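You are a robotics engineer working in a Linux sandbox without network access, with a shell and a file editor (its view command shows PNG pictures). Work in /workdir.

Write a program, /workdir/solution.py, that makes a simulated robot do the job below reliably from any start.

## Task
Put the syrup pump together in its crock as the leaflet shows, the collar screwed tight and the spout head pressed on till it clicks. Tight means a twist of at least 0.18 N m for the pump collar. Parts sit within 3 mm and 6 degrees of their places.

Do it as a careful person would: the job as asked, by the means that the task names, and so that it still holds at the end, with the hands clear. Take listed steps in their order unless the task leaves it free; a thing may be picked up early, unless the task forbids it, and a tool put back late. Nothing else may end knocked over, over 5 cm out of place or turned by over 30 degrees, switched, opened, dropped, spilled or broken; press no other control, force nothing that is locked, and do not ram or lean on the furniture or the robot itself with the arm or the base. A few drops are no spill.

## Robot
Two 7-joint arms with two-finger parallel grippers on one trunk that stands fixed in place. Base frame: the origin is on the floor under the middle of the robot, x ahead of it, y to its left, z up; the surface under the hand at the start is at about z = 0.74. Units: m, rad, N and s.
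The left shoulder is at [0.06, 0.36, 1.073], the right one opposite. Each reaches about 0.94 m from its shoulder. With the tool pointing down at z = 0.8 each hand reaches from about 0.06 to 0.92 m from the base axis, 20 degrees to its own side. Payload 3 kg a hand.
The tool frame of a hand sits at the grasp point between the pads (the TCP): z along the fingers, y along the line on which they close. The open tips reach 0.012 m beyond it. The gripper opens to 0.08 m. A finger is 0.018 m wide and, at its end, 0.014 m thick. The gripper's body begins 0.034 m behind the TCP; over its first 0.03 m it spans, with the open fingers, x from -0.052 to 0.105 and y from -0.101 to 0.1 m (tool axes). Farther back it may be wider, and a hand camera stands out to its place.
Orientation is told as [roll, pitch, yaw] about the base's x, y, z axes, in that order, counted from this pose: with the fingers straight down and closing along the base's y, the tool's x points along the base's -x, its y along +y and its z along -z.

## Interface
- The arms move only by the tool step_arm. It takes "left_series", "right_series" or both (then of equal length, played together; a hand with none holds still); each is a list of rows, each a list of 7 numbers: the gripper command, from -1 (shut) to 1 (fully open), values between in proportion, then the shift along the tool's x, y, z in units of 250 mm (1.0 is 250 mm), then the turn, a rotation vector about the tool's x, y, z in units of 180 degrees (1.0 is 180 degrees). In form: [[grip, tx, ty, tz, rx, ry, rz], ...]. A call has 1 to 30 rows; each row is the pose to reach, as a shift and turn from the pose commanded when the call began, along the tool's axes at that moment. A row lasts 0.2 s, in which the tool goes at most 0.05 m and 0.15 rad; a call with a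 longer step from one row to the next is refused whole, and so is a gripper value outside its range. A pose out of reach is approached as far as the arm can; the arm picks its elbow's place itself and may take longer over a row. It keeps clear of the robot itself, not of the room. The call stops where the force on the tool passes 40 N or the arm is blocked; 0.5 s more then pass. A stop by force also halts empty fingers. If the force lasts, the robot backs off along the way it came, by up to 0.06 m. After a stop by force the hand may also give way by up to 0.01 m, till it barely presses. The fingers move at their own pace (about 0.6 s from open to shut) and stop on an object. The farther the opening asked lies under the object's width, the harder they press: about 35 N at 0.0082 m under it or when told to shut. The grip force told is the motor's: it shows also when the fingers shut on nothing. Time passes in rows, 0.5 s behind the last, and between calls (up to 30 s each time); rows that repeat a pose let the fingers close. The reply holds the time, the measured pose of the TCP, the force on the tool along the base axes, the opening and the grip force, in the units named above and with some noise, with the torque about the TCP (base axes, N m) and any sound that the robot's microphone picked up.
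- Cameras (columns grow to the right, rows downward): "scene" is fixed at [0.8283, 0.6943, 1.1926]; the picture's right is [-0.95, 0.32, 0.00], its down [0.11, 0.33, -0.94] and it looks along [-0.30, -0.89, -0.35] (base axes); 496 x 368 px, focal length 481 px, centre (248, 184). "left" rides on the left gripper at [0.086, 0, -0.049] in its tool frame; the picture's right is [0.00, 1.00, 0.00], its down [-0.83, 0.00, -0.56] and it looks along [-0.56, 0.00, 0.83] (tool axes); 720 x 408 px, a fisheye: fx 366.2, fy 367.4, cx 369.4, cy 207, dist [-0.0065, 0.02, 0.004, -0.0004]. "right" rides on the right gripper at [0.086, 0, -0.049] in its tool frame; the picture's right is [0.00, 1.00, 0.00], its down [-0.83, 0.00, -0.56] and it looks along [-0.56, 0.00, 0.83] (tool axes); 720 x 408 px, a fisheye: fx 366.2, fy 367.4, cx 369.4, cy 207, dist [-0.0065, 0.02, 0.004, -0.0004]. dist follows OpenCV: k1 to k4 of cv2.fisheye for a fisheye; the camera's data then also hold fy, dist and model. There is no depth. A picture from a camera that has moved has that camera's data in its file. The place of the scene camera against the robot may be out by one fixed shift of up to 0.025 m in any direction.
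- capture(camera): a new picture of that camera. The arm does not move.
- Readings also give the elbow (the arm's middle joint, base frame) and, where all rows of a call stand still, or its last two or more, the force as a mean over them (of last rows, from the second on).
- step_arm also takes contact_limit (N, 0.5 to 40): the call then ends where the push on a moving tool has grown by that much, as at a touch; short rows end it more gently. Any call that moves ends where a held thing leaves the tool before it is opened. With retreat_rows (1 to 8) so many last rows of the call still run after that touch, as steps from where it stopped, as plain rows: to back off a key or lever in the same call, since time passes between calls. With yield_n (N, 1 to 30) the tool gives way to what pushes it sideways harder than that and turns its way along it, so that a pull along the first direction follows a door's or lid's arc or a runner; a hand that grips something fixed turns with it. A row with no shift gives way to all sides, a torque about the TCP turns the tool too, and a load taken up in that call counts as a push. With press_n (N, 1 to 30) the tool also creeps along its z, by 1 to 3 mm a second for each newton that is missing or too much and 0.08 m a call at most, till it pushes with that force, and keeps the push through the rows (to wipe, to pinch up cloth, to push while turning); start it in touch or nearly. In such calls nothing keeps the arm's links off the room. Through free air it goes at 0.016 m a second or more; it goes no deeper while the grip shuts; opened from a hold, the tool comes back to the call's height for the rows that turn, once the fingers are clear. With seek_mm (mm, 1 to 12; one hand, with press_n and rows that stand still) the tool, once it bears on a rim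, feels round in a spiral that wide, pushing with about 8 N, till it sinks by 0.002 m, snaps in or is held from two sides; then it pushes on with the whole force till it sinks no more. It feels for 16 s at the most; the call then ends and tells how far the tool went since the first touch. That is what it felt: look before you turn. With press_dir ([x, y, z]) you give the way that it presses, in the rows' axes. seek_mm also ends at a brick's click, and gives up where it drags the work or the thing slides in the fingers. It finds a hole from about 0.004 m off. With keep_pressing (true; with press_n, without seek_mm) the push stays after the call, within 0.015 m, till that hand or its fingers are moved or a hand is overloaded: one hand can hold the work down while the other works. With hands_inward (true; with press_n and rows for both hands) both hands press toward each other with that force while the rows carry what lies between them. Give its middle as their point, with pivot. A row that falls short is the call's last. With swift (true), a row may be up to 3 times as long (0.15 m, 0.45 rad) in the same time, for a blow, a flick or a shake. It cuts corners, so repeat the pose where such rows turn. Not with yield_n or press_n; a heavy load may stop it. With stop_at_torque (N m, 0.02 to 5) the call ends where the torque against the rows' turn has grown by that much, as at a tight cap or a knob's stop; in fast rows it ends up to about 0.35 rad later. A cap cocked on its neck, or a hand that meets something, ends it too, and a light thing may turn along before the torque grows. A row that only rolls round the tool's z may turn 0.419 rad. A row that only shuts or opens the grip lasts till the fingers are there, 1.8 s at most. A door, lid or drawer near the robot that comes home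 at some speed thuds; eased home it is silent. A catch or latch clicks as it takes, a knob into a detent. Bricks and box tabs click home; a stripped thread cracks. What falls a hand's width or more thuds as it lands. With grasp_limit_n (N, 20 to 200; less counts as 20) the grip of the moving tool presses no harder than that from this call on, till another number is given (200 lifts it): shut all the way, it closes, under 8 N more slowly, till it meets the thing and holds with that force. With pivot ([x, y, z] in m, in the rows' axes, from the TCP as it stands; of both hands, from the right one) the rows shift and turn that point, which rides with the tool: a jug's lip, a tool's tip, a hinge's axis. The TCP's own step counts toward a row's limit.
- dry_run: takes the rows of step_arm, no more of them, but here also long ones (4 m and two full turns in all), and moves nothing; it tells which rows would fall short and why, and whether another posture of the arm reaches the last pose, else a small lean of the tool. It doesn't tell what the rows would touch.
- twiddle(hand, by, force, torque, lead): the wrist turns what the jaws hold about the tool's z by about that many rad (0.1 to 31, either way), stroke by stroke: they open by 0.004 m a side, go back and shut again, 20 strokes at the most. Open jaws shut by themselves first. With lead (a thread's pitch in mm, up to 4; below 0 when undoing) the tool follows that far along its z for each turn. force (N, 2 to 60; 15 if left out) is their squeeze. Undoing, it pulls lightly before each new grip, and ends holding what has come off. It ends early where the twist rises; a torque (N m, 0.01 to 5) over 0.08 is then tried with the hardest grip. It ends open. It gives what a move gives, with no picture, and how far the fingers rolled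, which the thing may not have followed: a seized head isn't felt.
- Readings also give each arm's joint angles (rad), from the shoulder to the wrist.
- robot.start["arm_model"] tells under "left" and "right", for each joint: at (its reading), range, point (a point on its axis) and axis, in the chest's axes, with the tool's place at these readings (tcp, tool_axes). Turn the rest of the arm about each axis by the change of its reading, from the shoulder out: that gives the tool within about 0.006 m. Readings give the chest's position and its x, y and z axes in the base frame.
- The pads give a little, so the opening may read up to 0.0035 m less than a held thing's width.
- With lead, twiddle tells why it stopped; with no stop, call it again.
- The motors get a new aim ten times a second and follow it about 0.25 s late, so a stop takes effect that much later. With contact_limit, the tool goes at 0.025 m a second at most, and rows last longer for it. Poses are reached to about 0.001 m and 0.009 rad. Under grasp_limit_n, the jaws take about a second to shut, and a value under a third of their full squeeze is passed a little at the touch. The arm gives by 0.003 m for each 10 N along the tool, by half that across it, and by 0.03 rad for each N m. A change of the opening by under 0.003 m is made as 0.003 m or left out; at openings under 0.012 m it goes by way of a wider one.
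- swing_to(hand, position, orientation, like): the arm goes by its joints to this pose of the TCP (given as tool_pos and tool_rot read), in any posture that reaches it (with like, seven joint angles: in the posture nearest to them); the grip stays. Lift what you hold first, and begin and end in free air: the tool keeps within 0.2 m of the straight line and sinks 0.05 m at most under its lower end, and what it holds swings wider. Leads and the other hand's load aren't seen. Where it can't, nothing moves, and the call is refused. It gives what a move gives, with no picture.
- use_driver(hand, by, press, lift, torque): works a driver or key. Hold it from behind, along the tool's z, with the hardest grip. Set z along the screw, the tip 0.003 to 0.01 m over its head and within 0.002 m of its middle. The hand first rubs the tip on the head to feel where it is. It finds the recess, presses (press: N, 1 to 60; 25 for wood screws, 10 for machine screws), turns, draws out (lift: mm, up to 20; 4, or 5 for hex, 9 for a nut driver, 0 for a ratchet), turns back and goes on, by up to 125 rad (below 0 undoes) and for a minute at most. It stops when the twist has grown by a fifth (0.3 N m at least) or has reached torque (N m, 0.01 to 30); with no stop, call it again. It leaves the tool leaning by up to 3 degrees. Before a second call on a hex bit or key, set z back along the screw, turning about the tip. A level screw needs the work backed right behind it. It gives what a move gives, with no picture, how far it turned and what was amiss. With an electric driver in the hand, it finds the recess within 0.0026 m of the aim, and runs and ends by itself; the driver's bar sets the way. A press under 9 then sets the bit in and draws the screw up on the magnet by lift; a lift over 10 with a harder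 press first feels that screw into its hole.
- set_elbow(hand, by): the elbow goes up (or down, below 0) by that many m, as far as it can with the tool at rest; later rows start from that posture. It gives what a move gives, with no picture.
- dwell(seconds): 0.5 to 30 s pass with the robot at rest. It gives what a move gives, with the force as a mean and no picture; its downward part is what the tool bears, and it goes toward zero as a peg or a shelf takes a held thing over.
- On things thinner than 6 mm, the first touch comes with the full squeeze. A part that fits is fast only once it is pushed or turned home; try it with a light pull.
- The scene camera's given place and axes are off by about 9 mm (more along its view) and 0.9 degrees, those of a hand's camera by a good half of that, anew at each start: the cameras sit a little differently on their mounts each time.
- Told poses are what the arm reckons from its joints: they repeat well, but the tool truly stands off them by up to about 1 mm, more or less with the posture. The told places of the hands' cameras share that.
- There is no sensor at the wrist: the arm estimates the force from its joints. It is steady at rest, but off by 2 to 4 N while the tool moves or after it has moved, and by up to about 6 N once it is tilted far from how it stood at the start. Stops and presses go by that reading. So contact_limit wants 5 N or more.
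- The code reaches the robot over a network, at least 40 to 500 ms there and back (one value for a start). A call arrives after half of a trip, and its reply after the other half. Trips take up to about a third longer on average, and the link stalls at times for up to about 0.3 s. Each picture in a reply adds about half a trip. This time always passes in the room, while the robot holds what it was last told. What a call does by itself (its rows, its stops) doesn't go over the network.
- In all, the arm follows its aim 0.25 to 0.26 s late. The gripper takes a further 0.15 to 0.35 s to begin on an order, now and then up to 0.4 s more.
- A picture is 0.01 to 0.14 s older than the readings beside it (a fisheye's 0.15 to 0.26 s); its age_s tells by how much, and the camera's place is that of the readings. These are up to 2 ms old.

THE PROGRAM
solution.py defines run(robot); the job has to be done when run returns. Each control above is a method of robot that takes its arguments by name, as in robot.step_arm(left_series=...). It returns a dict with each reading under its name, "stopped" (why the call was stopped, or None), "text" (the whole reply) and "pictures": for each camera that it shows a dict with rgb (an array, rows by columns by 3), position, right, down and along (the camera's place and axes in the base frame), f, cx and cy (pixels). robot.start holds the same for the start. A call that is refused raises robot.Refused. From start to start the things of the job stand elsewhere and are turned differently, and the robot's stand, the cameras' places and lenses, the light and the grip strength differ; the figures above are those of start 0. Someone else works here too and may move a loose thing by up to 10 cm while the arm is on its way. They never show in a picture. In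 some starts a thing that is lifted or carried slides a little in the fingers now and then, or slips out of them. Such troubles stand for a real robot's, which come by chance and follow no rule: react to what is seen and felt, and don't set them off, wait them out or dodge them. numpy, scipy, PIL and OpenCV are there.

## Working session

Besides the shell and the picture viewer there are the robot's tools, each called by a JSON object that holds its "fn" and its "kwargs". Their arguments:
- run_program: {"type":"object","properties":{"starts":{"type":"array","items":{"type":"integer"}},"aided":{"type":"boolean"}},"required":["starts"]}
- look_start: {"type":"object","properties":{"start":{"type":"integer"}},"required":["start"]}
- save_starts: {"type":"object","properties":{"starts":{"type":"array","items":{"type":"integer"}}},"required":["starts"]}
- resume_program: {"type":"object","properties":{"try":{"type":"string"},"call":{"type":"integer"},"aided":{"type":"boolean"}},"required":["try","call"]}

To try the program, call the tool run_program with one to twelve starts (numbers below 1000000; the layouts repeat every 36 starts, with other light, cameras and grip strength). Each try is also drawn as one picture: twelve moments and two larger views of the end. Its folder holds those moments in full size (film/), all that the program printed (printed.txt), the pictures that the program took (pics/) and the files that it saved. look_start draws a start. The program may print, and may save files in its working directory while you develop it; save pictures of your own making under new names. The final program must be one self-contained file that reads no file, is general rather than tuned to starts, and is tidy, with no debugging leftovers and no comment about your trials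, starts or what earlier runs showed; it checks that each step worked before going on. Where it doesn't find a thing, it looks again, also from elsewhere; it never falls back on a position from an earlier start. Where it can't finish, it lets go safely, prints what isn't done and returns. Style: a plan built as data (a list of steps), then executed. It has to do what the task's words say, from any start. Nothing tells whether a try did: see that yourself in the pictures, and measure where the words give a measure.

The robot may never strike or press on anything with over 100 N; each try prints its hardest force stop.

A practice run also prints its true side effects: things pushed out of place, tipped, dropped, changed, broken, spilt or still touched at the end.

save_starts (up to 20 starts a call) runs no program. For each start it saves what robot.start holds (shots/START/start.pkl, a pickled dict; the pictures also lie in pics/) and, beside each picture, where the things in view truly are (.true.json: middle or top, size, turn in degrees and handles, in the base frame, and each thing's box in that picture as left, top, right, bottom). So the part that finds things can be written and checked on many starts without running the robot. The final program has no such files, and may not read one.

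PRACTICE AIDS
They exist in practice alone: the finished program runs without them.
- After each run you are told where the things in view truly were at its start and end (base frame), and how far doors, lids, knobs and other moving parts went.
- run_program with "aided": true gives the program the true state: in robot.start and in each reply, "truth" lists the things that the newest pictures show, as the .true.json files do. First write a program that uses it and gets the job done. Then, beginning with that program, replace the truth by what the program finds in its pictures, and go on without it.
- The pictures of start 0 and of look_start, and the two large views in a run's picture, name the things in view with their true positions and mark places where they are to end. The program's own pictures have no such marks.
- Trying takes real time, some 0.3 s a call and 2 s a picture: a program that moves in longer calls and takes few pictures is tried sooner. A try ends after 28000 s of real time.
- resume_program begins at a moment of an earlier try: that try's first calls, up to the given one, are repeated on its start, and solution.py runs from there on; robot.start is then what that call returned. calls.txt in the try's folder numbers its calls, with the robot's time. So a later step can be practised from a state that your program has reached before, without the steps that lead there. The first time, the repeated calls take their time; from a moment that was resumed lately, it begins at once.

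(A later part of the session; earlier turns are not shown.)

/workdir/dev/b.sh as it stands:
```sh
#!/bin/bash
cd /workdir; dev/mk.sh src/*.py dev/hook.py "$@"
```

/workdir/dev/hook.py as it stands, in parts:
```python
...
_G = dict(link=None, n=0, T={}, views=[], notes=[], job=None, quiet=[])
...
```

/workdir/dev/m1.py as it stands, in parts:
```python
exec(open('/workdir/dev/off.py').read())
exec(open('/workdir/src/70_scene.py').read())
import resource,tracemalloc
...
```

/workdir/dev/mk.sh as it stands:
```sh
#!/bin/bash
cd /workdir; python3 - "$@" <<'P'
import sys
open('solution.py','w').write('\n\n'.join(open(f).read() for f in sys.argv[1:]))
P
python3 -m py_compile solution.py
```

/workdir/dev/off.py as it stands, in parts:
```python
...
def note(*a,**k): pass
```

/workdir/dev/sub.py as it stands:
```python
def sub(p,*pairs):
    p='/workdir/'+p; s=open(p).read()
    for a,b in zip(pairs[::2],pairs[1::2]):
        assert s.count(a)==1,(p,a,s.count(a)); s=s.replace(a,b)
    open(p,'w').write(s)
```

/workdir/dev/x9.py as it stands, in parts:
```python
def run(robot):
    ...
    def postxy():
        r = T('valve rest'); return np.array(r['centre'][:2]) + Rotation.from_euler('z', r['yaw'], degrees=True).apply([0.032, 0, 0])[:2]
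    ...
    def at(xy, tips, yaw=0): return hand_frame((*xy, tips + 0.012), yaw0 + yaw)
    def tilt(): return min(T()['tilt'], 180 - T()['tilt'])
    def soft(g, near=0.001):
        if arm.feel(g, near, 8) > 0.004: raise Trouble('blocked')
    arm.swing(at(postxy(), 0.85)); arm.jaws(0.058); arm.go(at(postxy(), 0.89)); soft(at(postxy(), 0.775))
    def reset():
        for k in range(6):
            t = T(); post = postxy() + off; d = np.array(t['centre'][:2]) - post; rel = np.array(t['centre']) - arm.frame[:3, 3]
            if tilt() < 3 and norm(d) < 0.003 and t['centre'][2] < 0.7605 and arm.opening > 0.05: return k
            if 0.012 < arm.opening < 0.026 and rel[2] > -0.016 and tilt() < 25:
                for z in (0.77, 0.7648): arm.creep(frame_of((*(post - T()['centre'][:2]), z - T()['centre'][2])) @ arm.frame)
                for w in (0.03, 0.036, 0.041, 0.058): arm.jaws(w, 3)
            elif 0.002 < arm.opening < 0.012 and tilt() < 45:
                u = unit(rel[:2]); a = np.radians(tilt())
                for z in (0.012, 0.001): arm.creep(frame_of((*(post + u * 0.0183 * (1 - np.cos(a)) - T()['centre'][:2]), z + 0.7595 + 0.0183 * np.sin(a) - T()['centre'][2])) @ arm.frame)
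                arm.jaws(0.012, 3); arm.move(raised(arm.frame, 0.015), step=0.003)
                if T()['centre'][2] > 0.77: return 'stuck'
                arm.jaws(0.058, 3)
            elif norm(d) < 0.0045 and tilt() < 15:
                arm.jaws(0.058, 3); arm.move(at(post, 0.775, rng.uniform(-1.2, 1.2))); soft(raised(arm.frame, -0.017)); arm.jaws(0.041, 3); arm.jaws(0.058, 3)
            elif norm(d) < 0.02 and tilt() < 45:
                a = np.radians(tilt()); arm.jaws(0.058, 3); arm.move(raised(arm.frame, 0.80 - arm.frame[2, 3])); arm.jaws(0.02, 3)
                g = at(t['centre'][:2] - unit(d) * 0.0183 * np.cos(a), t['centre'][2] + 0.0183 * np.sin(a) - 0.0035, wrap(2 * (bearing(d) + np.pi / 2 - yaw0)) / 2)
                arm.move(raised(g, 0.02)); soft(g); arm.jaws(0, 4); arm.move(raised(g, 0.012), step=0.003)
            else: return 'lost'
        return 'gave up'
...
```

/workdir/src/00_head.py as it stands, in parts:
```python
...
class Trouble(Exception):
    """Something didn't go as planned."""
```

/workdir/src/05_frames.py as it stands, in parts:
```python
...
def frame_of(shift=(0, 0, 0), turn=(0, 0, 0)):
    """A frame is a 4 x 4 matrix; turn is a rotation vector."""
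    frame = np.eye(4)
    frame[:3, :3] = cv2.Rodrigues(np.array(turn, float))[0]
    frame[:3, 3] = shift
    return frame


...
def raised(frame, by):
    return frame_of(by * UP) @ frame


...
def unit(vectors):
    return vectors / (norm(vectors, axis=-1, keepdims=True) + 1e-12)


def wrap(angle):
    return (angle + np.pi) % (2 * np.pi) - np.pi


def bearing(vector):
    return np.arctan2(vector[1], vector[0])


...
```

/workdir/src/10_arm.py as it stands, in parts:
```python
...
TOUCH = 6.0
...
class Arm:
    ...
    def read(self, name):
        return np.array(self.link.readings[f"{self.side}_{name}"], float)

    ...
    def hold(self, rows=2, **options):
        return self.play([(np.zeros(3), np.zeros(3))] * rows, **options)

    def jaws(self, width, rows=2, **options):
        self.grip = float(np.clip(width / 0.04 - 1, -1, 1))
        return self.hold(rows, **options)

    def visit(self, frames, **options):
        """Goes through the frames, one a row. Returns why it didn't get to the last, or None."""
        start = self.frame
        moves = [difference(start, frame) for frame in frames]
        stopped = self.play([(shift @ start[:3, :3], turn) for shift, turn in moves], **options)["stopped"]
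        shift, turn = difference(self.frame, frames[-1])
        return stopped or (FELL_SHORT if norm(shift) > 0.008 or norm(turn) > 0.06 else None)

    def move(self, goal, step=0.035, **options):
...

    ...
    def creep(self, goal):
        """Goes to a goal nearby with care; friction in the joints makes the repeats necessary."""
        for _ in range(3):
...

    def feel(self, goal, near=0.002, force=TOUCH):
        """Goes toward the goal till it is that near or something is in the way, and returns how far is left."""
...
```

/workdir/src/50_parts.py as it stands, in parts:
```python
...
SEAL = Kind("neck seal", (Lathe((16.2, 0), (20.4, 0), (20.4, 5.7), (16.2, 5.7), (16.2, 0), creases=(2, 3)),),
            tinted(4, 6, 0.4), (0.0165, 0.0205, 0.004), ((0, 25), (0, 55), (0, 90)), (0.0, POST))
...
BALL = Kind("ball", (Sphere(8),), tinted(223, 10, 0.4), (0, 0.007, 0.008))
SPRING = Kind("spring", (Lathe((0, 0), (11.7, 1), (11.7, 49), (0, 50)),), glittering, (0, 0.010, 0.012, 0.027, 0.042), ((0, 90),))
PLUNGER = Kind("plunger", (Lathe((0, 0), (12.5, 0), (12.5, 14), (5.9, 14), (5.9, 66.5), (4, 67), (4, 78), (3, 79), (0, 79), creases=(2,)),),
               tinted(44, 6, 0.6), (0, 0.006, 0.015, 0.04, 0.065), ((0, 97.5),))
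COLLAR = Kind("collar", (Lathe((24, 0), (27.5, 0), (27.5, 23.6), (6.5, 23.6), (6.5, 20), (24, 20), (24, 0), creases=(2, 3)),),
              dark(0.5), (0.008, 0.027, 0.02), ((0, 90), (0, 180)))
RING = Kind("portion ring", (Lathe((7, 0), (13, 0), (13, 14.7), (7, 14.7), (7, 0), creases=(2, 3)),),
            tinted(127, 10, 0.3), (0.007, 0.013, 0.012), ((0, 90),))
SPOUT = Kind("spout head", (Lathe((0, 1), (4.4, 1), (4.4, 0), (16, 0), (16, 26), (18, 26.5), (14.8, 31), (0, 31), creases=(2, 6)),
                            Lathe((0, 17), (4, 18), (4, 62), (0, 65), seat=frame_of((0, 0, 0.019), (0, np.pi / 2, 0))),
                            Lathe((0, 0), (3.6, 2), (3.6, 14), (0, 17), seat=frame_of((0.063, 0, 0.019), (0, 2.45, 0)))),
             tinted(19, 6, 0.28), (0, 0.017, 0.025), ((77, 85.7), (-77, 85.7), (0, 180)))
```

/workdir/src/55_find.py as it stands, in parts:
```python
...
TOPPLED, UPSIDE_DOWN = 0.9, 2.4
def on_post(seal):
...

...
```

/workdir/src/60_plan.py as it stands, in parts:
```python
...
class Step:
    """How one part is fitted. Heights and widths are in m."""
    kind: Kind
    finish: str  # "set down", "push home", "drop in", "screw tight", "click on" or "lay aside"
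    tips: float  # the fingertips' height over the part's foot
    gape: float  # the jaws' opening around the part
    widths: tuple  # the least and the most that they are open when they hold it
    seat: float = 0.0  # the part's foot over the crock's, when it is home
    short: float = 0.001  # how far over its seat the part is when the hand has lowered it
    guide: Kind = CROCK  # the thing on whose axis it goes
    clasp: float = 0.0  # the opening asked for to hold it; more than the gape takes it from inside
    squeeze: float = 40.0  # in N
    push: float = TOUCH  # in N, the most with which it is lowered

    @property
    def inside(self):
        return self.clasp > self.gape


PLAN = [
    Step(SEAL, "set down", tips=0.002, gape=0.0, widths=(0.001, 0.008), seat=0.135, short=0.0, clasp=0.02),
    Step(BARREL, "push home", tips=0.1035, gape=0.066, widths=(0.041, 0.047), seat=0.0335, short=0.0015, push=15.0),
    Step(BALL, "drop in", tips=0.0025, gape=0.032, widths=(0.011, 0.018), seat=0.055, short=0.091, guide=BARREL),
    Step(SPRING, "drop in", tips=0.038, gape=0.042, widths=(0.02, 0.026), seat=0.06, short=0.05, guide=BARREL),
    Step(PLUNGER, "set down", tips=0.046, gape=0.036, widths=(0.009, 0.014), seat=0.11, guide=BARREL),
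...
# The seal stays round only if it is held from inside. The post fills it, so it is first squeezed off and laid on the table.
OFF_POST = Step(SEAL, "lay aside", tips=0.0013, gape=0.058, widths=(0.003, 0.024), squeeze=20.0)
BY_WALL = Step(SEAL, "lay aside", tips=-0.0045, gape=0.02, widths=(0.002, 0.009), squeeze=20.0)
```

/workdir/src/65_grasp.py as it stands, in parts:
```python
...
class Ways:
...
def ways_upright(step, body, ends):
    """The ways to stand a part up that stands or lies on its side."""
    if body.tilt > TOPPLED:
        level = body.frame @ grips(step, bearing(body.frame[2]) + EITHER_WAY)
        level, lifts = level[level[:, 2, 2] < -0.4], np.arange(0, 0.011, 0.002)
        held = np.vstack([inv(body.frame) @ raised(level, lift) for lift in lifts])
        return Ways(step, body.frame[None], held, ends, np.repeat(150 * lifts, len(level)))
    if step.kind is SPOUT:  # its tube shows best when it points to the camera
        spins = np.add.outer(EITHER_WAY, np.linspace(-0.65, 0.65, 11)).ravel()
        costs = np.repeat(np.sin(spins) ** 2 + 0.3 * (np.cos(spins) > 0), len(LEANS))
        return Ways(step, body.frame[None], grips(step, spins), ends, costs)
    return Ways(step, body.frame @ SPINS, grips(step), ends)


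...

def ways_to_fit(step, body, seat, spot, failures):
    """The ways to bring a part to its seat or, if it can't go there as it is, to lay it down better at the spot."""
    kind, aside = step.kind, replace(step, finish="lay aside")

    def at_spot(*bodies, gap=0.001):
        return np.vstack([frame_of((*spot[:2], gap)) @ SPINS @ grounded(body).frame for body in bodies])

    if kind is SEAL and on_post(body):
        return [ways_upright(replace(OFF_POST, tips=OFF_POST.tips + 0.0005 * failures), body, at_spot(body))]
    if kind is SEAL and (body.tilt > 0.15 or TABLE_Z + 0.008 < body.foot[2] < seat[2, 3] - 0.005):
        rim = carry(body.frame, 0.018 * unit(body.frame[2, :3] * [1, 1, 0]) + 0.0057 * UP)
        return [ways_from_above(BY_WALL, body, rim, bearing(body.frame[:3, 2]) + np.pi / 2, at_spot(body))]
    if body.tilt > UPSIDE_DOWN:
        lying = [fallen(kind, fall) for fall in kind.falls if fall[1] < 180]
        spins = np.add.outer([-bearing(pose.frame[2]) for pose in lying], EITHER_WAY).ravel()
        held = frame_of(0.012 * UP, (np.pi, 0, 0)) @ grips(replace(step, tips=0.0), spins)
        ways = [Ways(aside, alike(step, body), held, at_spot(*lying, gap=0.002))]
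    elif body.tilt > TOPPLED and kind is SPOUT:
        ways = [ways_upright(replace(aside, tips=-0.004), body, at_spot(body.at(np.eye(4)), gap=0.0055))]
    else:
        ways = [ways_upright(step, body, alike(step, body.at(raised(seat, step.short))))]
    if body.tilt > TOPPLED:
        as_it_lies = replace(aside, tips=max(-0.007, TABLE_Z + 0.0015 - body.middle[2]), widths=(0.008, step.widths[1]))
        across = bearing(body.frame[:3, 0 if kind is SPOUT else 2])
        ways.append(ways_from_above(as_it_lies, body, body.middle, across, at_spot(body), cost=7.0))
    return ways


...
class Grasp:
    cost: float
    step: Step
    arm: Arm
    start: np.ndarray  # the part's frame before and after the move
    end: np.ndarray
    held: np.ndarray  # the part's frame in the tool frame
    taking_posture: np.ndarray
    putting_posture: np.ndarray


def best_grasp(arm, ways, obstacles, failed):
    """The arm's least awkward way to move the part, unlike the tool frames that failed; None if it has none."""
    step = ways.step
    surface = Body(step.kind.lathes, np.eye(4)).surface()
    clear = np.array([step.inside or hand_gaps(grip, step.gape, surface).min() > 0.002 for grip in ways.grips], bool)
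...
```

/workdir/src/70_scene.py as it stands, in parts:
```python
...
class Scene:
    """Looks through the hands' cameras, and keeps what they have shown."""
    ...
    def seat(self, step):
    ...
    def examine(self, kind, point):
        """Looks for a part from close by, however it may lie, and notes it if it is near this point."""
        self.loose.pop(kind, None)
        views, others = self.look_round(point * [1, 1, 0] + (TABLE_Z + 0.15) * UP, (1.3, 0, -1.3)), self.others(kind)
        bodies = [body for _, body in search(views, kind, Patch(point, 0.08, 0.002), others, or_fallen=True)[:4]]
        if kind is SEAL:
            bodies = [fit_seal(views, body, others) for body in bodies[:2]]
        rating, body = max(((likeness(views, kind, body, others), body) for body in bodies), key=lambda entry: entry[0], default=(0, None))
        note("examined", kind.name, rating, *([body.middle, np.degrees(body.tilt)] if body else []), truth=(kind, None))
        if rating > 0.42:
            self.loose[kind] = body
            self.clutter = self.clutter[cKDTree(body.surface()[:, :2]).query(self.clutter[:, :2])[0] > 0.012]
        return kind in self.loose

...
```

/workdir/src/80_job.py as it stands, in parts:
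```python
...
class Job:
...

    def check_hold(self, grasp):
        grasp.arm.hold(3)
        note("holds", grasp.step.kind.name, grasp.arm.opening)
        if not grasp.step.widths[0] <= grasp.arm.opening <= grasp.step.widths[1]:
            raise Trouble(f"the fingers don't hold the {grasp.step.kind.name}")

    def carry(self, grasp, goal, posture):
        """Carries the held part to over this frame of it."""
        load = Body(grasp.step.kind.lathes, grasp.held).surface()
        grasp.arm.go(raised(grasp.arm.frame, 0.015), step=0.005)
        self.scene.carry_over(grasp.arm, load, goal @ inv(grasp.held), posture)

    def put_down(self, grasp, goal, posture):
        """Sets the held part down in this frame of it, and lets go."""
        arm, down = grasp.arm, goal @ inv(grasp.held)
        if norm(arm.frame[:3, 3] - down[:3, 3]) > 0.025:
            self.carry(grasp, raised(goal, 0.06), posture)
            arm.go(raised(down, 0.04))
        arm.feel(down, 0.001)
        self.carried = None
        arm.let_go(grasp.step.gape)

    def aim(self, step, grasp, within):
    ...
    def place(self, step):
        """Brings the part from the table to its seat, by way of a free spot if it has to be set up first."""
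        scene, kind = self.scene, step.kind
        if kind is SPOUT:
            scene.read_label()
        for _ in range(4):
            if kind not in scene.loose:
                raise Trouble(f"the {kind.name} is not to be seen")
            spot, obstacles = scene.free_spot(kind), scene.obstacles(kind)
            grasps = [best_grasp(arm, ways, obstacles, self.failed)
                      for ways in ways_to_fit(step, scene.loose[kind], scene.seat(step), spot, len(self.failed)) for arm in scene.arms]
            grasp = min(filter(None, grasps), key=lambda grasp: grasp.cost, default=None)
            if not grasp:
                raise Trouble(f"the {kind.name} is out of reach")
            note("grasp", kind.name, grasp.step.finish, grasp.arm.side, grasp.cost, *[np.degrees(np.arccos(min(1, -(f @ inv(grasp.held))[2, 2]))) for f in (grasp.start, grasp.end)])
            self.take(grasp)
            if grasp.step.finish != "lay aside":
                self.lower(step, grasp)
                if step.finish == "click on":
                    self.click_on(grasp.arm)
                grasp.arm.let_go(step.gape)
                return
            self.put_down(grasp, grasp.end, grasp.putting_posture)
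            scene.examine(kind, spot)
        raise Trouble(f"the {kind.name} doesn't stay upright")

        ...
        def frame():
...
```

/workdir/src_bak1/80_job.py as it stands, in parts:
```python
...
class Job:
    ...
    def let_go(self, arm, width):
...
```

{"fn": "run_program", "kwargs": {"starts": [34,30,25], "aided": true}}

```text
start 34: the program ran to its end; ended at 268 s after 176 calls; force stops 0; side effects: sy seal is still touched; picture: runs/053_start34/film.png
truly, at the start (base frame, m): neck seal middle [0.598, 0.171, 0.759], turned -121.0 degrees; pump barrel middle [0.76, 0.267, 0.796], turned 28.0 degrees; valve ball middle [0.558, -0.11, 0.748], turned -96.0 degrees; pump spring middle [0.501, 0.048, 0.765], turned 101.0 degrees; pump plunger middle [0.831, 0.207, 0.779], turned 115.0 degrees; portion ring middle [0.48, -0.023, 0.747], turned -1.0 degrees; pump collar middle [0.483, -0.248, 0.752], turned -87.0 degrees; spout head middle [0.431, -0.101, 0.755], turned 166.0 degrees; syrup pump leaflet middle [0.769, -0.247, 0.873], turned -149.0 degrees; syrup crock middle [0.601, -0.035, 0.809], turned -135.0 degrees; valve rest middle [0.615, 0.199, 0.75], turned -121.0 degrees
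truly, at the end (base frame, m): neck seal middle [0.582, 0.162, 0.789], turned -42.0 degrees; pump barrel middle [0.76, 0.267, 0.796], turned 28.0 degrees; valve ball middle [0.558, -0.11, 0.748], turned -96.0 degrees; pump spring middle [0.501, 0.048, 0.765], turned 101.0 degrees; pump plunger middle [0.831, 0.207, 0.779], turned 115.0 degrees; portion ring middle [0.48, -0.023, 0.747], turned -1.0 degrees; pump collar middle [0.483, -0.248, 0.752], turned -87.0 degrees; spout head middle [0.431, -0.101, 0.755], turned 166.0 degrees; valve rest middle [0.604, 0.193, 0.75], turned -126.0 degrees; syrup crock middle [0.601, -0.035, 0.809], turned -135.0 degrees; drying block middle [0.778, 0.118, 0.765], turned -134.0 degrees; teal muesli card middle [0.868, 0.426, 0.771], turned -135.0 degrees; orange granola card middle [0.837, 0.457, 0.771], turned -135.0 degrees; card holder middle [0.852, 0.442, 0.751], turned -135.0 degrees; hopper seal middle [0.936, 0.359, 0.747], turned -135.0 degrees; syrup pump leaflet middle [0.769, -0.247, 0.873], turned -149.0 degrees
lost
A wall23 okr9
C wall29r4 wall25r4
D w39d3t8r3
E wall26 wall66
F okr8 ok

start 30: the program crashed; ended at 264 s after 180 calls; force stops 1, the hardest at 40 N; side effects: none; picture: runs/053_start30/film.png
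truly, at the start (base frame, m): neck seal middle [0.71, 0.212, 0.759], turned -112.0 degrees; pump barrel middle [0.904, 0.172, 0.796], turned 108.0 degrees; valve ball middle [0.575, 0.216, 0.748], turned -39.0 degrees; pump spring middle [0.525, 0.09, 0.765], turned 117.0 degrees; pump plunger middle [0.824, 0.364, 0.779], turned -17.0 degrees; portion ring middle [0.627, 0.165, 0.747], turned 151.0 degrees; pump collar middle [0.524, -0.137, 0.752], turned -167.0 degrees; spout head middle [0.535, -0.015, 0.755], turned -163.0 degrees; syrup crock middle [0.672, 0.035, 0.809], turned -135.0 degrees; valve rest middle [0.722, 0.242, 0.75], turned -112.0 degrees; syrup pump leaflet middle [0.865, -0.174, 0.873], turned -121.0 degrees
truly, at the end (base frame, m): neck seal middle [0.701, 0.2, 0.759], turned -107.0 degrees; pump barrel middle [0.904, 0.172, 0.796], turned 108.0 degrees; valve ball middle [0.575, 0.216, 0.748], turned -39.0 degrees; pump spring middle [0.525, 0.09, 0.765], turned 117.0 degrees; pump plunger middle [0.824, 0.364, 0.779], turned -17.0 degrees; portion ring middle [0.627, 0.165, 0.747], turned 151.0 degrees; pump collar middle [0.524, -0.137, 0.752], turned -167.0 degrees; spout head middle [0.535, -0.015, 0.755], turned -163.0 degrees; valve rest middle [0.715, 0.228, 0.75], turned -116.0 degrees; drying block middle [0.835, 0.149, 0.765], turned -121.0 degrees; syrup crock middle [0.672, 0.035, 0.809], turned -135.0 degrees; hopper seal middle [1.007, 0.43, 0.747], turned -135.0 degrees; card holder middle [0.923, 0.513, 0.751], turned -135.0 degrees; syrup pump leaflet middle [0.865, -0.174, 0.873], turned -121.0 degrees
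Traceback (most recent call last):
  File "solution.py", line 1816, in run
    arm.move(raised(arm.frame, 0.78 - arm.frame[2, 3])); arm.move(raised(g, 0.012)); arm.creep(raised(g, tips / 1e3))
                                                                                     ~~~~~~~~~^^^^^^^^^^^^^^^^^^^^^^^
  File "solution.py", line 203, in creep
    self.go(goal, step=0.01)
    ~~~~~~~^^^^^^^^^^^^^^^^^
  File "solution.py", line 198, in go
    self.follow(line(self.frame, goal, step))
    ~~~~~~~~~~~^^^^^^^^^^^^^^^^^^^^^^^^^^^^^^
  File "solution.py", line 195, in follow
    self.check(self.move(part[-1]) if stopped == FELL_SHORT else stopped)
    ~~~~~~~~~~^^^^^^^^^^^^^^^^^^^^^^^^^^^^^^^^^^^^^^^^^^^^^^^^^^^^^^^^^^^
  File "solution.py", line 189, in check
    raise Trouble(f"the {self.side} arm stopped: {stopped}")
<run_path>.Trouble: the left arm stopped: stopped in row 2 (left hand): the force on the tool passed its limit at 40 N (the readings are from after the stop); the commanded pose is now the measured one

start 25: the program ran to its end; ended at 45 s after 22 calls; force stops 0; side effects: sy seal is still touched; picture: runs/053_start25/film.png
truly, at the start (base frame, m): neck seal middle [0.426, 0.176, 0.759], turned -102.0 degrees; pump barrel middle [0.723, 0.215, 0.796], turned 56.0 degrees; valve ball middle [0.55, -0.06, 0.748], turned 60.0 degrees; pump spring middle [0.473, 0.031, 0.765], turned 114.0 degrees; pump plunger middle [0.584, -0.137, 0.779], turned 25.0 degrees; portion ring middle [0.447, -0.028, 0.747], turned 71.0 degrees; pump collar middle [0.688, -0.08, 0.752], turned 31.0 degrees; spout head middle [0.445, -0.115, 0.755], turned 65.0 degrees; drying block middle [0.62, 0.255, 0.765], turned -90.0 degrees;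 syrup crock middle [0.6, 0.05, 0.809], turned -90.0 degrees; valve rest middle [0.433, 0.207, 0.75], turned -102.0 degrees; hopper seal middle [0.558, 0.566, 0.747], turned -90.0 degrees; teal muesli card middle [0.462, 0.565, 0.771], turned -90.0 degrees; orange granola card middle [0.418, 0.565, 0.771], turned -90.0 degrees
truly, at the end (base frame, m): neck seal middle [0.432, 0.179, 0.791], turned -48.0 degrees; pump barrel middle [0.723, 0.215, 0.796], turned 56.0 degrees; valve ball middle [0.55, -0.06, 0.748], turned 60.0 degrees; pump spring middle [0.473, 0.031, 0.765], turned 114.0 degrees; pump plunger middle [0.584, -0.137, 0.779], turned 25.0 degrees; portion ring middle [0.447, -0.028, 0.747], turned 71.0 degrees; pump collar middle [0.688, -0.08, 0.752], turned 31.0 degrees; spout head middle [0.445, -0.115, 0.755], turned 65.0 degrees; valve rest middle [0.435, 0.208, 0.75], turned -101.0 degrees; syrup crock middle [0.6, 0.05, 0.809], turned -90.0 degrees; drying block middle [0.62, 0.255, 0.765], turned -90.0 degrees; orange granola card middle [0.418, 0.565, 0.771], turned -90.0 degrees; card holder middle [0.44, 0.565, 0.751], turned -90.0 degrees; teal muesli card middle [0.462, 0.565, 0.771], turned -90.0 degrees; hopper seal middle [0.558, 0.566, 0.747], turned -90.0 degrees
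lost
F wall67
```

```bash
cd /workdir; python - <<'E'
s=open('dev/x9.py').read()
i=s.index("    def reset():")
s=s[:i]+'''    cand = postxy() + np.stack(np.meshgrid(*[np.arange(-0.2, 0.2, 0.01)] * 2), -1).reshape(-1, 2)
    room = np.min([norm(cand - t['centre'][:2], axis=1) - max(t['size'][:2]) / 2 - (0.125 if t['foot_top_z'][1] > 0.775 else 0.07) for n, t in _G['T'].items() if n != 'neck seal'], axis=0)
    spot = cand[(np.minimum(room, 0) - 0.05 * norm(cand - postxy(), axis=1)).argmax()]; print('spot', spot, room[(cand == spot).all(1)])
    def hop(g):
        arm.go(raised(arm.frame, 0.012), step=0.004); arm.go(raised(arm.frame, 0.93 - arm.frame[2, 3])); arm.go(raised(g, 0.93 - g[2, 3])); arm.go(g)
    def up(): return T()['centre'][2] > 0.748 and T()['foot_top_z'][0] > 0.745
    def release(width):
        arm.jaws(width, 3); arm.move(raised(arm.frame, 0.7525 - arm.frame[2, 3]), step=0.001); arm.move(raised(arm.frame, 0.04), step=0.005)
    def lay():
        d = at(spot, 0.743); rel = (np.array(T()['centre']) - arm.frame[:3, 3]) @ arm.frame[:3, 1]; side = rng.choice([-1, 1])
        hop(d @ frame_of((0, side * 0.03, -0.04))); left = arm.feel(d, 0.001, 10); s = '>' + ('' if abs(rel) < 0.005 else '+' if rel * side > 0 else '-') + (f'L{left * 1e3:.0f}' if left > 0.002 else '')
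        release(0.058 if arm.opening > 0.012 else 0.018)
        return s + ('STUCK' if up() else f't{tilt()}' if tilt() > 2 else '')
    def reset():
        s = ''
        for k in range(8):
            t = T(); post = postxy() + off; d = np.array(t['centre'][:2]) - post; rel = np.array(t['centre']) - arm.frame[:3, 3]
            if tilt() < 3 and norm(d) < 0.003 and t['centre'][2] < 0.7605 and arm.opening > 0.05: return s, True
            if up() and arm.opening < 0.026 and arm.frame[2, 3] > 0.78 and norm(rel) < 0.04 and arm.read('gripper_force') < 5:
                soft(raised(arm.frame, 0.7525 - arm.frame[2, 3]), 0.001); arm.move(raised(arm.frame, 0.04), step=0.005); s += ' again' + ('STUCK' if up() else '')
            elif norm(d) < 0.0045 and tilt() < 15:
                arm.jaws(0.058, 3); arm.move(at(post, 0.775, rng.uniform(-1.2, 1.2))); soft(raised(arm.frame, -0.017)); arm.jaws(0.041, 3); arm.jaws(0.058, 3)
            elif norm(d) < 0.025 and tilt() < 50:
                a = np.radians(tilt()); arm.jaws(0.058, 3); arm.move(raised(arm.frame, 0.80 - arm.frame[2, 3])); arm.jaws(0.02, 3)
                g = at(t['centre'][:2] - unit(d) * 0.0183 * np.cos(a), t['centre'][2] + 0.0183 * np.sin(a) - 0.0025, wrap(2 * (bearing(d) + np.pi / 2 - yaw0)) / 2)
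                arm.move(raised(g, 0.02)); soft(g); arm.jaws(0, 4); s += ' W' + lay()
            elif tilt() < 3 and not up() and norm(np.array(t['centre'][:2]) - spot) < 0.05:
                for _ in range(2):
                    g = at(T()['centre'][:2], 0.7425, rng.uniform(-0.3, 0.3)); arm.move(raised(g, 0.02)); arm.jaws(0, 3); arm.creep(raised(g, 0.006)); arm.move(g, step=0.002); arm.jaws(0.02, 4)
                    arm.move(raised(g, 0.012), step=0.003); arm.hold(5); s += ' i' + ('' if up() else 'LOST'); arm.move(g, step=0.002); release(0)
                    if up(): s += 'STUCK'; break
                if up(): continue
                g = at(T()['centre'][:2], 0.7405); arm.jaws(0.058, 3); arm.move(raised(g, 0.01)); soft(g); arm.jaws(0, 4); hop(at(post, 0.785))
                for z in (0.77, 0.7648): arm.creep(frame_of((*(post - T()['centre'][:2]), z - T()['centre'][2])) @ arm.frame)
                for w in (0.03, 0.036, 0.041, 0.058): arm.jaws(w, 3)
            else: return s + ' lost', False
        return s + ' gave up', False
    for n in range(COUNT):
        name = rng.choice(list(V)); tips, speed, phase = V[name]
        rel = wrap(12 * (np.radians(T()['yaw'] + phase + rng.uniform(-3, 3)) - yaw0)) / 12
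        g = at(postxy() + off + rng.uniform(-0.0005, 0.0005, 2), 0.756, rel); r0 = np.array(T('valve rest')['centre'])
        arm.move(raised(arm.frame, 0.78 - arm.frame[2, 3])); arm.move(raised(g, 0.012)); soft(raised(g, tips / 1e3 + 0.001)); arm.creep(raised(g, tips / 1e3))
        arm.jaws(0, 4, grasp_limit_n=20); w0 = arm.opening
        for _ in range(2):
            stop = arm.move(raised(g, 0.007), step=speed / 1e3) or ''
            if arm.frame[2, 3] > g[2, 3] + 0.006 or '40 N' in stop: break
        arm.hold(2)
        if arm.opening < 0.026: arm.move(raised(g, 0.016), step=0.002)
        t = T(); d = norm(np.array(t['centre'][:2]) - postxy() - off) * 1e3; held = t['centre'][2] > 0.764 and 0.002 < arm.opening < 0.026
        s = f'{name} {w0 * 1e3:.1f} ' + (('ok' if arm.opening > 0.012 else 'wall') + (f'{tilt()}' if tilt() > 8 else '') if held else f'w{arm.opening * 1e3:.0f}d{d:.0f}t{tilt()}')
        moved = norm(T('valve rest')['centre'] - r0) * 1e3; s += (f' r{moved:.0f}' if moved > 4 else '') + ('F' if '40 N' in stop else '')
        try:
            if held: s += lay()
            k, go = reset()
        except Trouble as e: k, go = str(e), False
        print(s + k, end=' | ')
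        if not go: break
V = dict(A=(0.5, 0.3, 15), F=(0.5, 0.3, 0)); SEED = 2; COUNT = 14
'''
open('dev/x10.py','w').write(s)
E
dev/b.sh dev/x10.py
```

```text
(no output)
```

{"fn": "run_program", "kwargs": {"starts": [34,30,12], "aided": true}}

```text
start 34: the program ran to its end; ended at 49 s after 26 calls; force stops 0; side effects: sy seal on the floor; picture: runs/054_start34/film.png
truly, at the start (base frame, m): neck seal middle [0.598, 0.171, 0.759], turned -121.0 degrees; pump barrel middle [0.76, 0.267, 0.796], turned 28.0 degrees; valve ball middle [0.558, -0.11, 0.748], turned -96.0 degrees; pump spring middle [0.501, 0.048, 0.765], turned 101.0 degrees; pump plunger middle [0.831, 0.207, 0.779], turned 115.0 degrees; portion ring middle [0.48, -0.023, 0.747], turned -1.0 degrees; pump collar middle [0.483, -0.248, 0.752], turned -87.0 degrees; spout head middle [0.431, -0.101, 0.755], turned 166.0 degrees; syrup pump leaflet middle [0.769, -0.247, 0.873], turned -149.0 degrees; syrup crock middle [0.601, -0.035, 0.809], turned -135.0 degrees; valve rest middle [0.615, 0.199, 0.75], turned -121.0 degrees
truly, at the end (base frame, m): neck seal middle [0.407, 0.188, 0.043], turned -105.0 degrees; pump barrel middle [0.76, 0.267, 0.796], turned 28.0 degrees; valve ball middle [0.558, -0.11, 0.748], turned -96.0 degrees; pump spring middle [0.501, 0.048, 0.765], turned 101.0 degrees; pump plunger middle [0.831, 0.207, 0.779], turned 115.0 degrees; portion ring middle [0.48, -0.023, 0.747], turned -1.0 degrees; pump collar middle [0.483, -0.248, 0.752], turned -87.0 degrees; spout head middle [0.431, -0.101, 0.755], turned 166.0 degrees; valve rest middle [0.616, 0.196, 0.75], turned -127.0 degrees; syrup crock middle [0.601, -0.035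, 0.809], turned -135.0 degrees; drying block middle [0.778, 0.118, 0.765], turned -134.0 degrees
spot [0.4785 0.1916] [0.0067]
A 38.6 okthe left arm stopped: stopped in row 1 (left hand): the held thing left the tool; the commanded pose is now the measured one |

start 30: the program ran to its end; ended at 219 s after 118 calls; force stops 1, the hardest at 40 N; side effects: sy seal is still touched; picture: runs/054_start30/film.png
truly, at the start (base frame, m): neck seal middle [0.71, 0.212, 0.759], turned -112.0 degrees; pump barrel middle [0.904, 0.172, 0.796], turned 108.0 degrees; valve ball middle [0.575, 0.216, 0.748], turned -39.0 degrees; pump spring middle [0.525, 0.09, 0.765], turned 117.0 degrees; pump plunger middle [0.824, 0.364, 0.779], turned -17.0 degrees; portion ring middle [0.627, 0.165, 0.747], turned 151.0 degrees; pump collar middle [0.524, -0.137, 0.752], turned -167.0 degrees; spout head middle [0.535, -0.015, 0.755], turned -163.0 degrees; syrup crock middle [0.672, 0.035, 0.809], turned -135.0 degrees; valve rest middle [0.722, 0.242, 0.75], turned -112.0 degrees; syrup pump leaflet middle [0.865, -0.174, 0.873], turned -121.0 degrees
truly, at the end (base frame, m): neck seal middle [0.59, 0.279, 0.781], turned -129.0 degrees; pump barrel middle [0.904, 0.172, 0.796], turned 108.0 degrees; valve ball middle [0.575, 0.216, 0.748], turned -39.0 degrees; pump spring middle [0.525, 0.09, 0.765], turned 117.0 degrees; pump plunger middle [0.824, 0.364, 0.779], turned -17.0 degrees; portion ring middle [0.627, 0.165, 0.747], turned 151.0 degrees; pump collar middle [0.524, -0.137, 0.752], turned -167.0 degrees; spout head middle [0.535, -0.015, 0.755], turned -163.0 degrees; valve rest middle [0.727, 0.243, 0.75], turned -117.0 degrees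; syrup crock middle [0.672, 0.035, 0.809], turned -135.0 degrees; drying block middle [0.835, 0.149, 0.765], turned -121.0 degrees; orange granola card middle [0.907, 0.528, 0.771], turned -135.0 degrees; card holder middle [0.923, 0.513, 0.751], turned -135.0 degrees; teal muesli card middle [0.938, 0.497, 0.771], turned -135.0 degrees; hopper seal middle [1.007, 0.43, 0.747], turned -135.0 degrees
spot [0.6    0.2923] [0.002]
A 38.8 okF> i i | A 38.6 wall28>+ i iSTUCK lost |

start 12: the program ran to its end; ended at 433 s after 265 calls; force stops 2, the hardest at 40 N; side effects: sy seal is still touched; picture: runs/054_start12/film.png
truly, at the start (base frame, m): neck seal middle [0.728, 0.192, 0.759], turned -137.0 degrees; pump barrel middle [0.873, 0.232, 0.796], turned -58.0 degrees; valve ball middle [0.504, 0.158, 0.748], turned 0.0 degrees; pump spring middle [0.599, 0.229, 0.765], turned 91.0 degrees; pump plunger middle [0.593, 0.095, 0.779], turned 145.0 degrees; portion ring middle [0.539, 0.108, 0.747], turned 120.0 degrees; pump collar middle [0.528, -0.1, 0.752], turned 102.0 degrees; spout head middle [0.578, -0.154, 0.755], turned 135.0 degrees; syrup pump leaflet middle [0.741, -0.224, 0.873], turned -140.0 degrees; syrup crock middle [0.636, 0.0, 0.809], turned -135.0 degrees; valve rest middle [0.752, 0.214, 0.75], turned -137.0 degrees
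truly, at the end (base frame, m): neck seal middle [0.68, 0.318, 0.782], turned -150.0 degrees; pump barrel middle [0.873, 0.232, 0.796], turned -58.0 degrees; valve ball middle [0.504, 0.158, 0.748], turned 0.0 degrees; pump spring middle [0.599, 0.229, 0.765], turned 91.0 degrees; pump plunger middle [0.593, 0.095, 0.779], turned 145.0 degrees; portion ring middle [0.539, 0.108, 0.747], turned 120.0 degrees; pump collar middle [0.528, -0.1, 0.752], turned 102.0 degrees; spout head middle [0.578, -0.154, 0.755], turned 135.0 degrees; valve rest middle [0.749, 0.212, 0.75], turned -131.0 degrees; drying block middle [0.795, 0.131, 0.765], turned -135.0 degrees; orange granola card middle [0.872, 0.493, 0.771], turned -135.0 degrees; card holder middle [0.887, 0.477, 0.751], turned -135.0 degrees; teal muesli card middle [0.903, 0.462, 0.771], turned -135.0 degrees; hopper seal middle [0.972, 0.395, 0.747], turned -135.0 degrees; syrup crock middle [0.636, 0.0, 0.809], turned -135.0 degrees; wheel knob middle [0.974, 0.55, 0.75], turned -135.0 degrees
spot [0.6986 0.3322] [-0.0003]
F 39.8 ok> iLOST iLOST | F 39.8 ok r4> iLOST i W>- iSTUCK again iLOST i | F 39.8 ok r4> iLOST iSTUCK lost |
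```

```bash
cd /workdir; tail -12 runs/054_start34/trace.txt | cut -c1-200; grep -B2 -A1 "40 N" runs/054_start12/trace.txt runs/054_start30/trace.txt | cut -c19-200; tail -8 runs/054_start34/calls.txt | cut -c1-150
```

```text
[15|31.1] step_arm 1  l [0.5988, 0.1712, 0.7688] [0.003, 0.002, -0.855] [0.9, -0.1, 1.4] 0.058 0.1 Mz 0.09  
[16|31.9] step_arm 1  l [0.5989, 0.1712, 0.7687] [0.002, 0.002, -0.855] [1.1, -0.6, 1.4] 0.058 0.1 Mz 0.16  
[17|32.8] step_arm 1  l [0.5984, 0.1709, 0.7686] [-0.007, -0.001, -0.855] [1.9, -1.3, 2.3] 0.058 0.3 Mz 0.01  
[18|35.2] step_arm 4 grasp_limit_n=20 l [0.598, 0.1719, 0.7685] [-0.003, -0.002, -0.855] [0.3, -1.0, 4.0] 0.0386 18.5 Mz -0.05  
[19|38.3] step_arm 22  l [0.5988, 0.1714, 0.7736] [-0.004, -0.005, -0.855] [1.3, 0.4, 3.8] 0.0229 7.3 Mz -0.03 stopped in row 14 (left hand): the held thing left the tool; 
[20|40.0] step_arm 5  l [0.599, 0.1716, 0.7745] [-0.004, -0.004, -0.855] [0.2, -0.2, -0.8] 0.0177 17.6 Mz 0.06  
[21|41.0] step_arm 2  l [0.599, 0.1716, 0.7745] [-0.004, -0.004, -0.855] [0.4, -0.3, -0.8] 0.0177 17.9 Mz 0.07  
[22|42.7] step_arm 5  l [0.5981, 0.1713, 0.7843] [0.002, 0.004, -0.855] [0.4, -0.2, -1.7] 0.0177 18.3 Mz -0.01  
[23|44.1] step_arm 4  l [0.5982, 0.1716, 0.7968] [0.002, 0.004, -0.855] [-0.4, -1.8, -0.4] 0.0177 18.5 Mz 0.04  
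[24|46.2] step_arm 4  l [0.5977, 0.1709, 0.9301] [0.005, 0.007, -0.855] [0.2, -0.4, 0.4] 0.018 18.8 Mz -0.08  
[25|47.9] step_arm 5  l [0.4559, 0.1712, 0.9285] [0.002, -0.004, -0.834] [1.4, 1.8, 1.2] 0.013 0.1 Mz 0.02  
[26|48.5] step_arm 4  l [0.4557, 0.1713, 0.9199] [0.0, -0.002, -0.834] [1.1, 2.5, 1.1] 0.0 0.0 Mz 0.0 stopped in row 1 (left hand): the held thing left the tool;  thud
19 38.3 s step_arm
20 40.0 s step_arm
21 41.0 s step_arm
22 42.7 s step_arm
23 44.1 s step_arm
24 46.2 s step_arm
25 47.9 s step_arm
26 48.5 s step_arm
```

View /workdir/runs/054_start34/film.png

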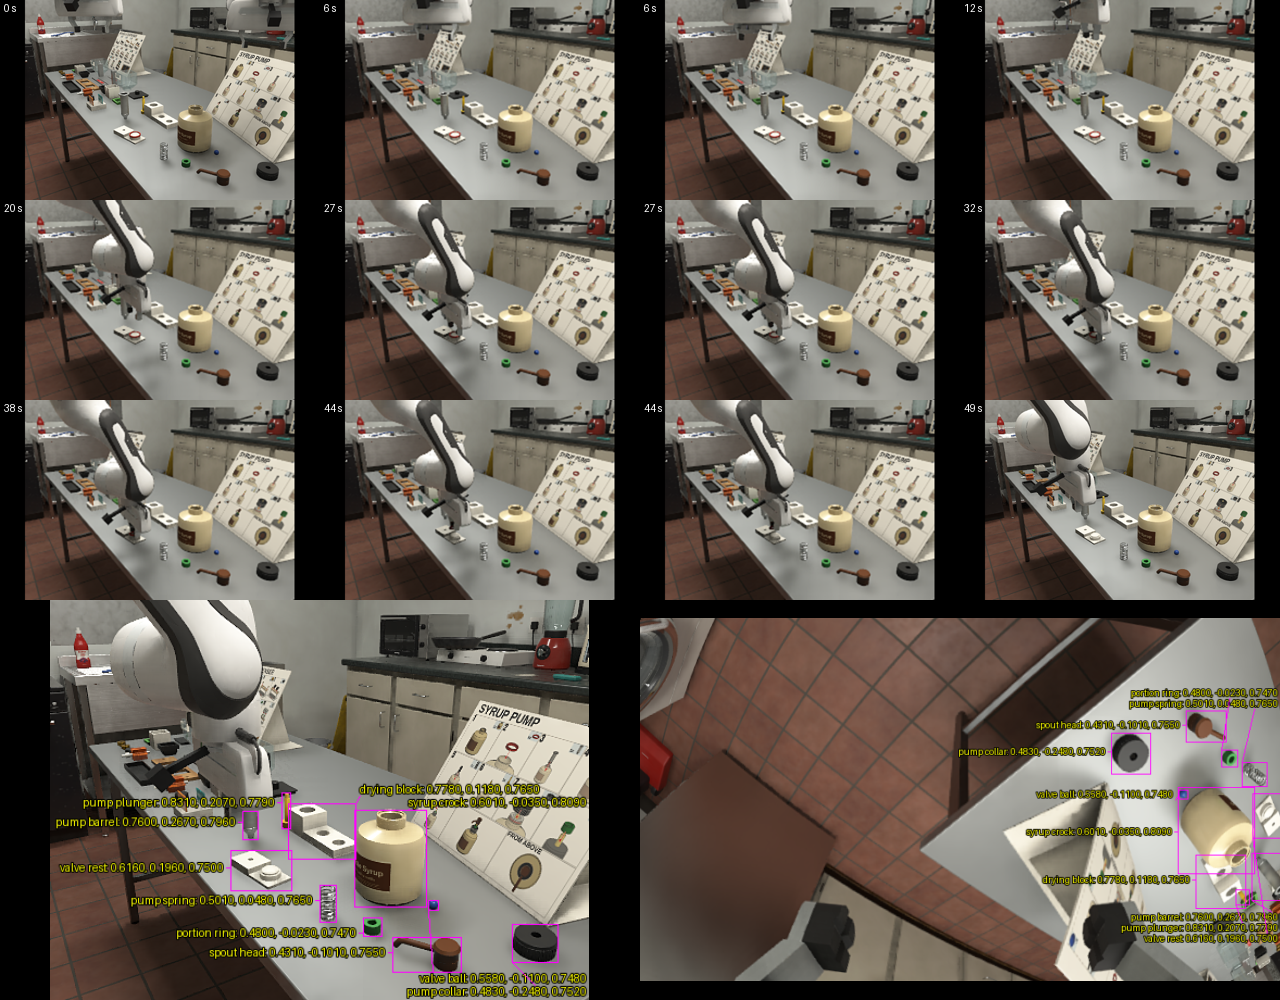

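```bash
cd /workdir; cat > dev/sub.py.new <<'E'
E
rm dev/sub.py.new; cat > /tmp/ed.py <<'E'
def sub(f, a, b):
    f = '/workdir/src/' + f; s = open(f).read(); assert s.count(a) == 1, (f, a, s.count(a)); open(f, 'w').write(s.replace(a, b))
E
cp /tmp/ed.py dev/ed.py; python - <<'E'
exec(open('dev/ed.py').read())
sub('60_plan.py', '''    push: float = TOUCH  # in N, the most with which it is lowered
''', '''    push: float = TOUCH  # in N, the most with which it is lowered
    wipe: float = 0.0  # how far the fingers move to and fro as they let go, since rubber clings to them
''')
sub('60_plan.py', 'tips=0.002, gape=0.0, widths=(0.001, 0.008), seat=0.135, short=0.0, clasp=0.02)', 'tips=0.0008, gape=0.0, widths=(0.001, 0.008), seat=0.135, short=0.0, clasp=0.02, squeeze=20.0, wipe=0.0015)')
sub('60_plan.py', 'tips=0.0013, gape=0.058, widths=(0.003, 0.024), squeeze=20.0)', 'tips=0.0006, gape=0.058, widths=(0.003, 0.024), squeeze=20.0, wipe=0.001)')
sub('60_plan.py', 'gape=0.02, widths=(0.002, 0.009), squeeze=20.0)', 'gape=0.02, widths=(0.002, 0.009), squeeze=20.0, wipe=0.015)')
sub('60_plan.py', 'OFF_POST = ', 'ACROSS = ')
sub('65_grasp.py', '''    if kind is SEAL and on_post(body):
        return [ways_upright(replace(OFF_POST, tips=OFF_POST.tips + 0.0005 * failures), body, at_spot(body))]
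''', '''    if kind is SEAL and on_post(body):
        return [ways_upright(ACROSS, body, at_spot(body))]
''')
sub('65_grasp.py', '''    if body.tilt > TOPPLED:
        as_it_lies''', '''    if kind is SEAL:
        ways.append(replace(ways_upright(ACROSS, body, at_spot(body)), costs=5.0))
    elif body.tilt > TOPPLED:
        as_it_lies''')
sub('65_grasp.py', 'def ways_to_fit(step, body, seat, spot, failures):', 'def ways_to_fit(step, body, seat, spot):')
sub('80_job.py', 'scene.seat(step), spot, len(self.failed))', 'scene.seat(step), spot)')
sub('80_job.py', '''    def check_hold(self, grasp):
        grasp.arm.hold(3)
        note("holds", grasp.step.kind.name, grasp.arm.opening)
        if not grasp.step.widths[0] <= grasp.arm.opening <= grasp.step.widths[1]:
            raise Trouble(f"the fingers don't hold the {grasp.step.kind.name}")
''', '''    def check_hold(self, grasp):
        if not grasp.holds():
            raise Trouble(f"the fingers don't hold the {grasp.step.kind.name}")

    def release(self, grasp):
        """Lets go of the part. What may cling is felt for afterwards, and set down again if it has come along."""
        arm, step, down = grasp.arm, grasp.step, grasp.arm.frame
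        self.carried = None
        for _ in range(6 if step.wipe else 0):
            arm.jaws(step.gape, 3)
            arm.visit([down @ frame_of((0, way * step.wipe, 0)) for way in (1, 1, 1, -1, -1, -1, 0, 0)])
            arm.move(raised(down, 0.008 + 3 * step.wipe), step=0.004)
            arm.jaws(step.clasp, 4)
            if not grasp.holds():
                break
            note("CLINGS")
            arm.feel(down, 0.001)
        arm.let_go(step.gape)
''')
sub('80_job.py', '''        arm.feel(down, 0.001)
        self.carried = None
        arm.let_go(grasp.step.gape)
''', '''        arm.feel(down, 0.001)
        self.release(grasp)
''')
sub('80_job.py', '''                grasp.arm.let_go(step.gape)
                return''', '''                self.release(grasp)
                return''')
sub('65_grasp.py', '''    putting_posture: np.ndarray
''', '''    putting_posture: np.ndarray

    def holds(self):
        self.arm.hold(3)
        note("holds", self.step.kind.name, self.arm.opening, truth=(self.step.kind, None))
        return self.step.widths[0] <= self.arm.opening <= self.step.widths[1]
''')
E
cat > dev/r2.py <<'E'
PLAN[2:] = []
_survey = Scene.survey
Scene.survey = lambda self, kinds, views: _survey(self, kinds + [BALL, SPRING, PLUNGER, COLLAR, RING, SPOUT], views)
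E
dev/b.sh dev/r2.py
```

```text
(no output)
```

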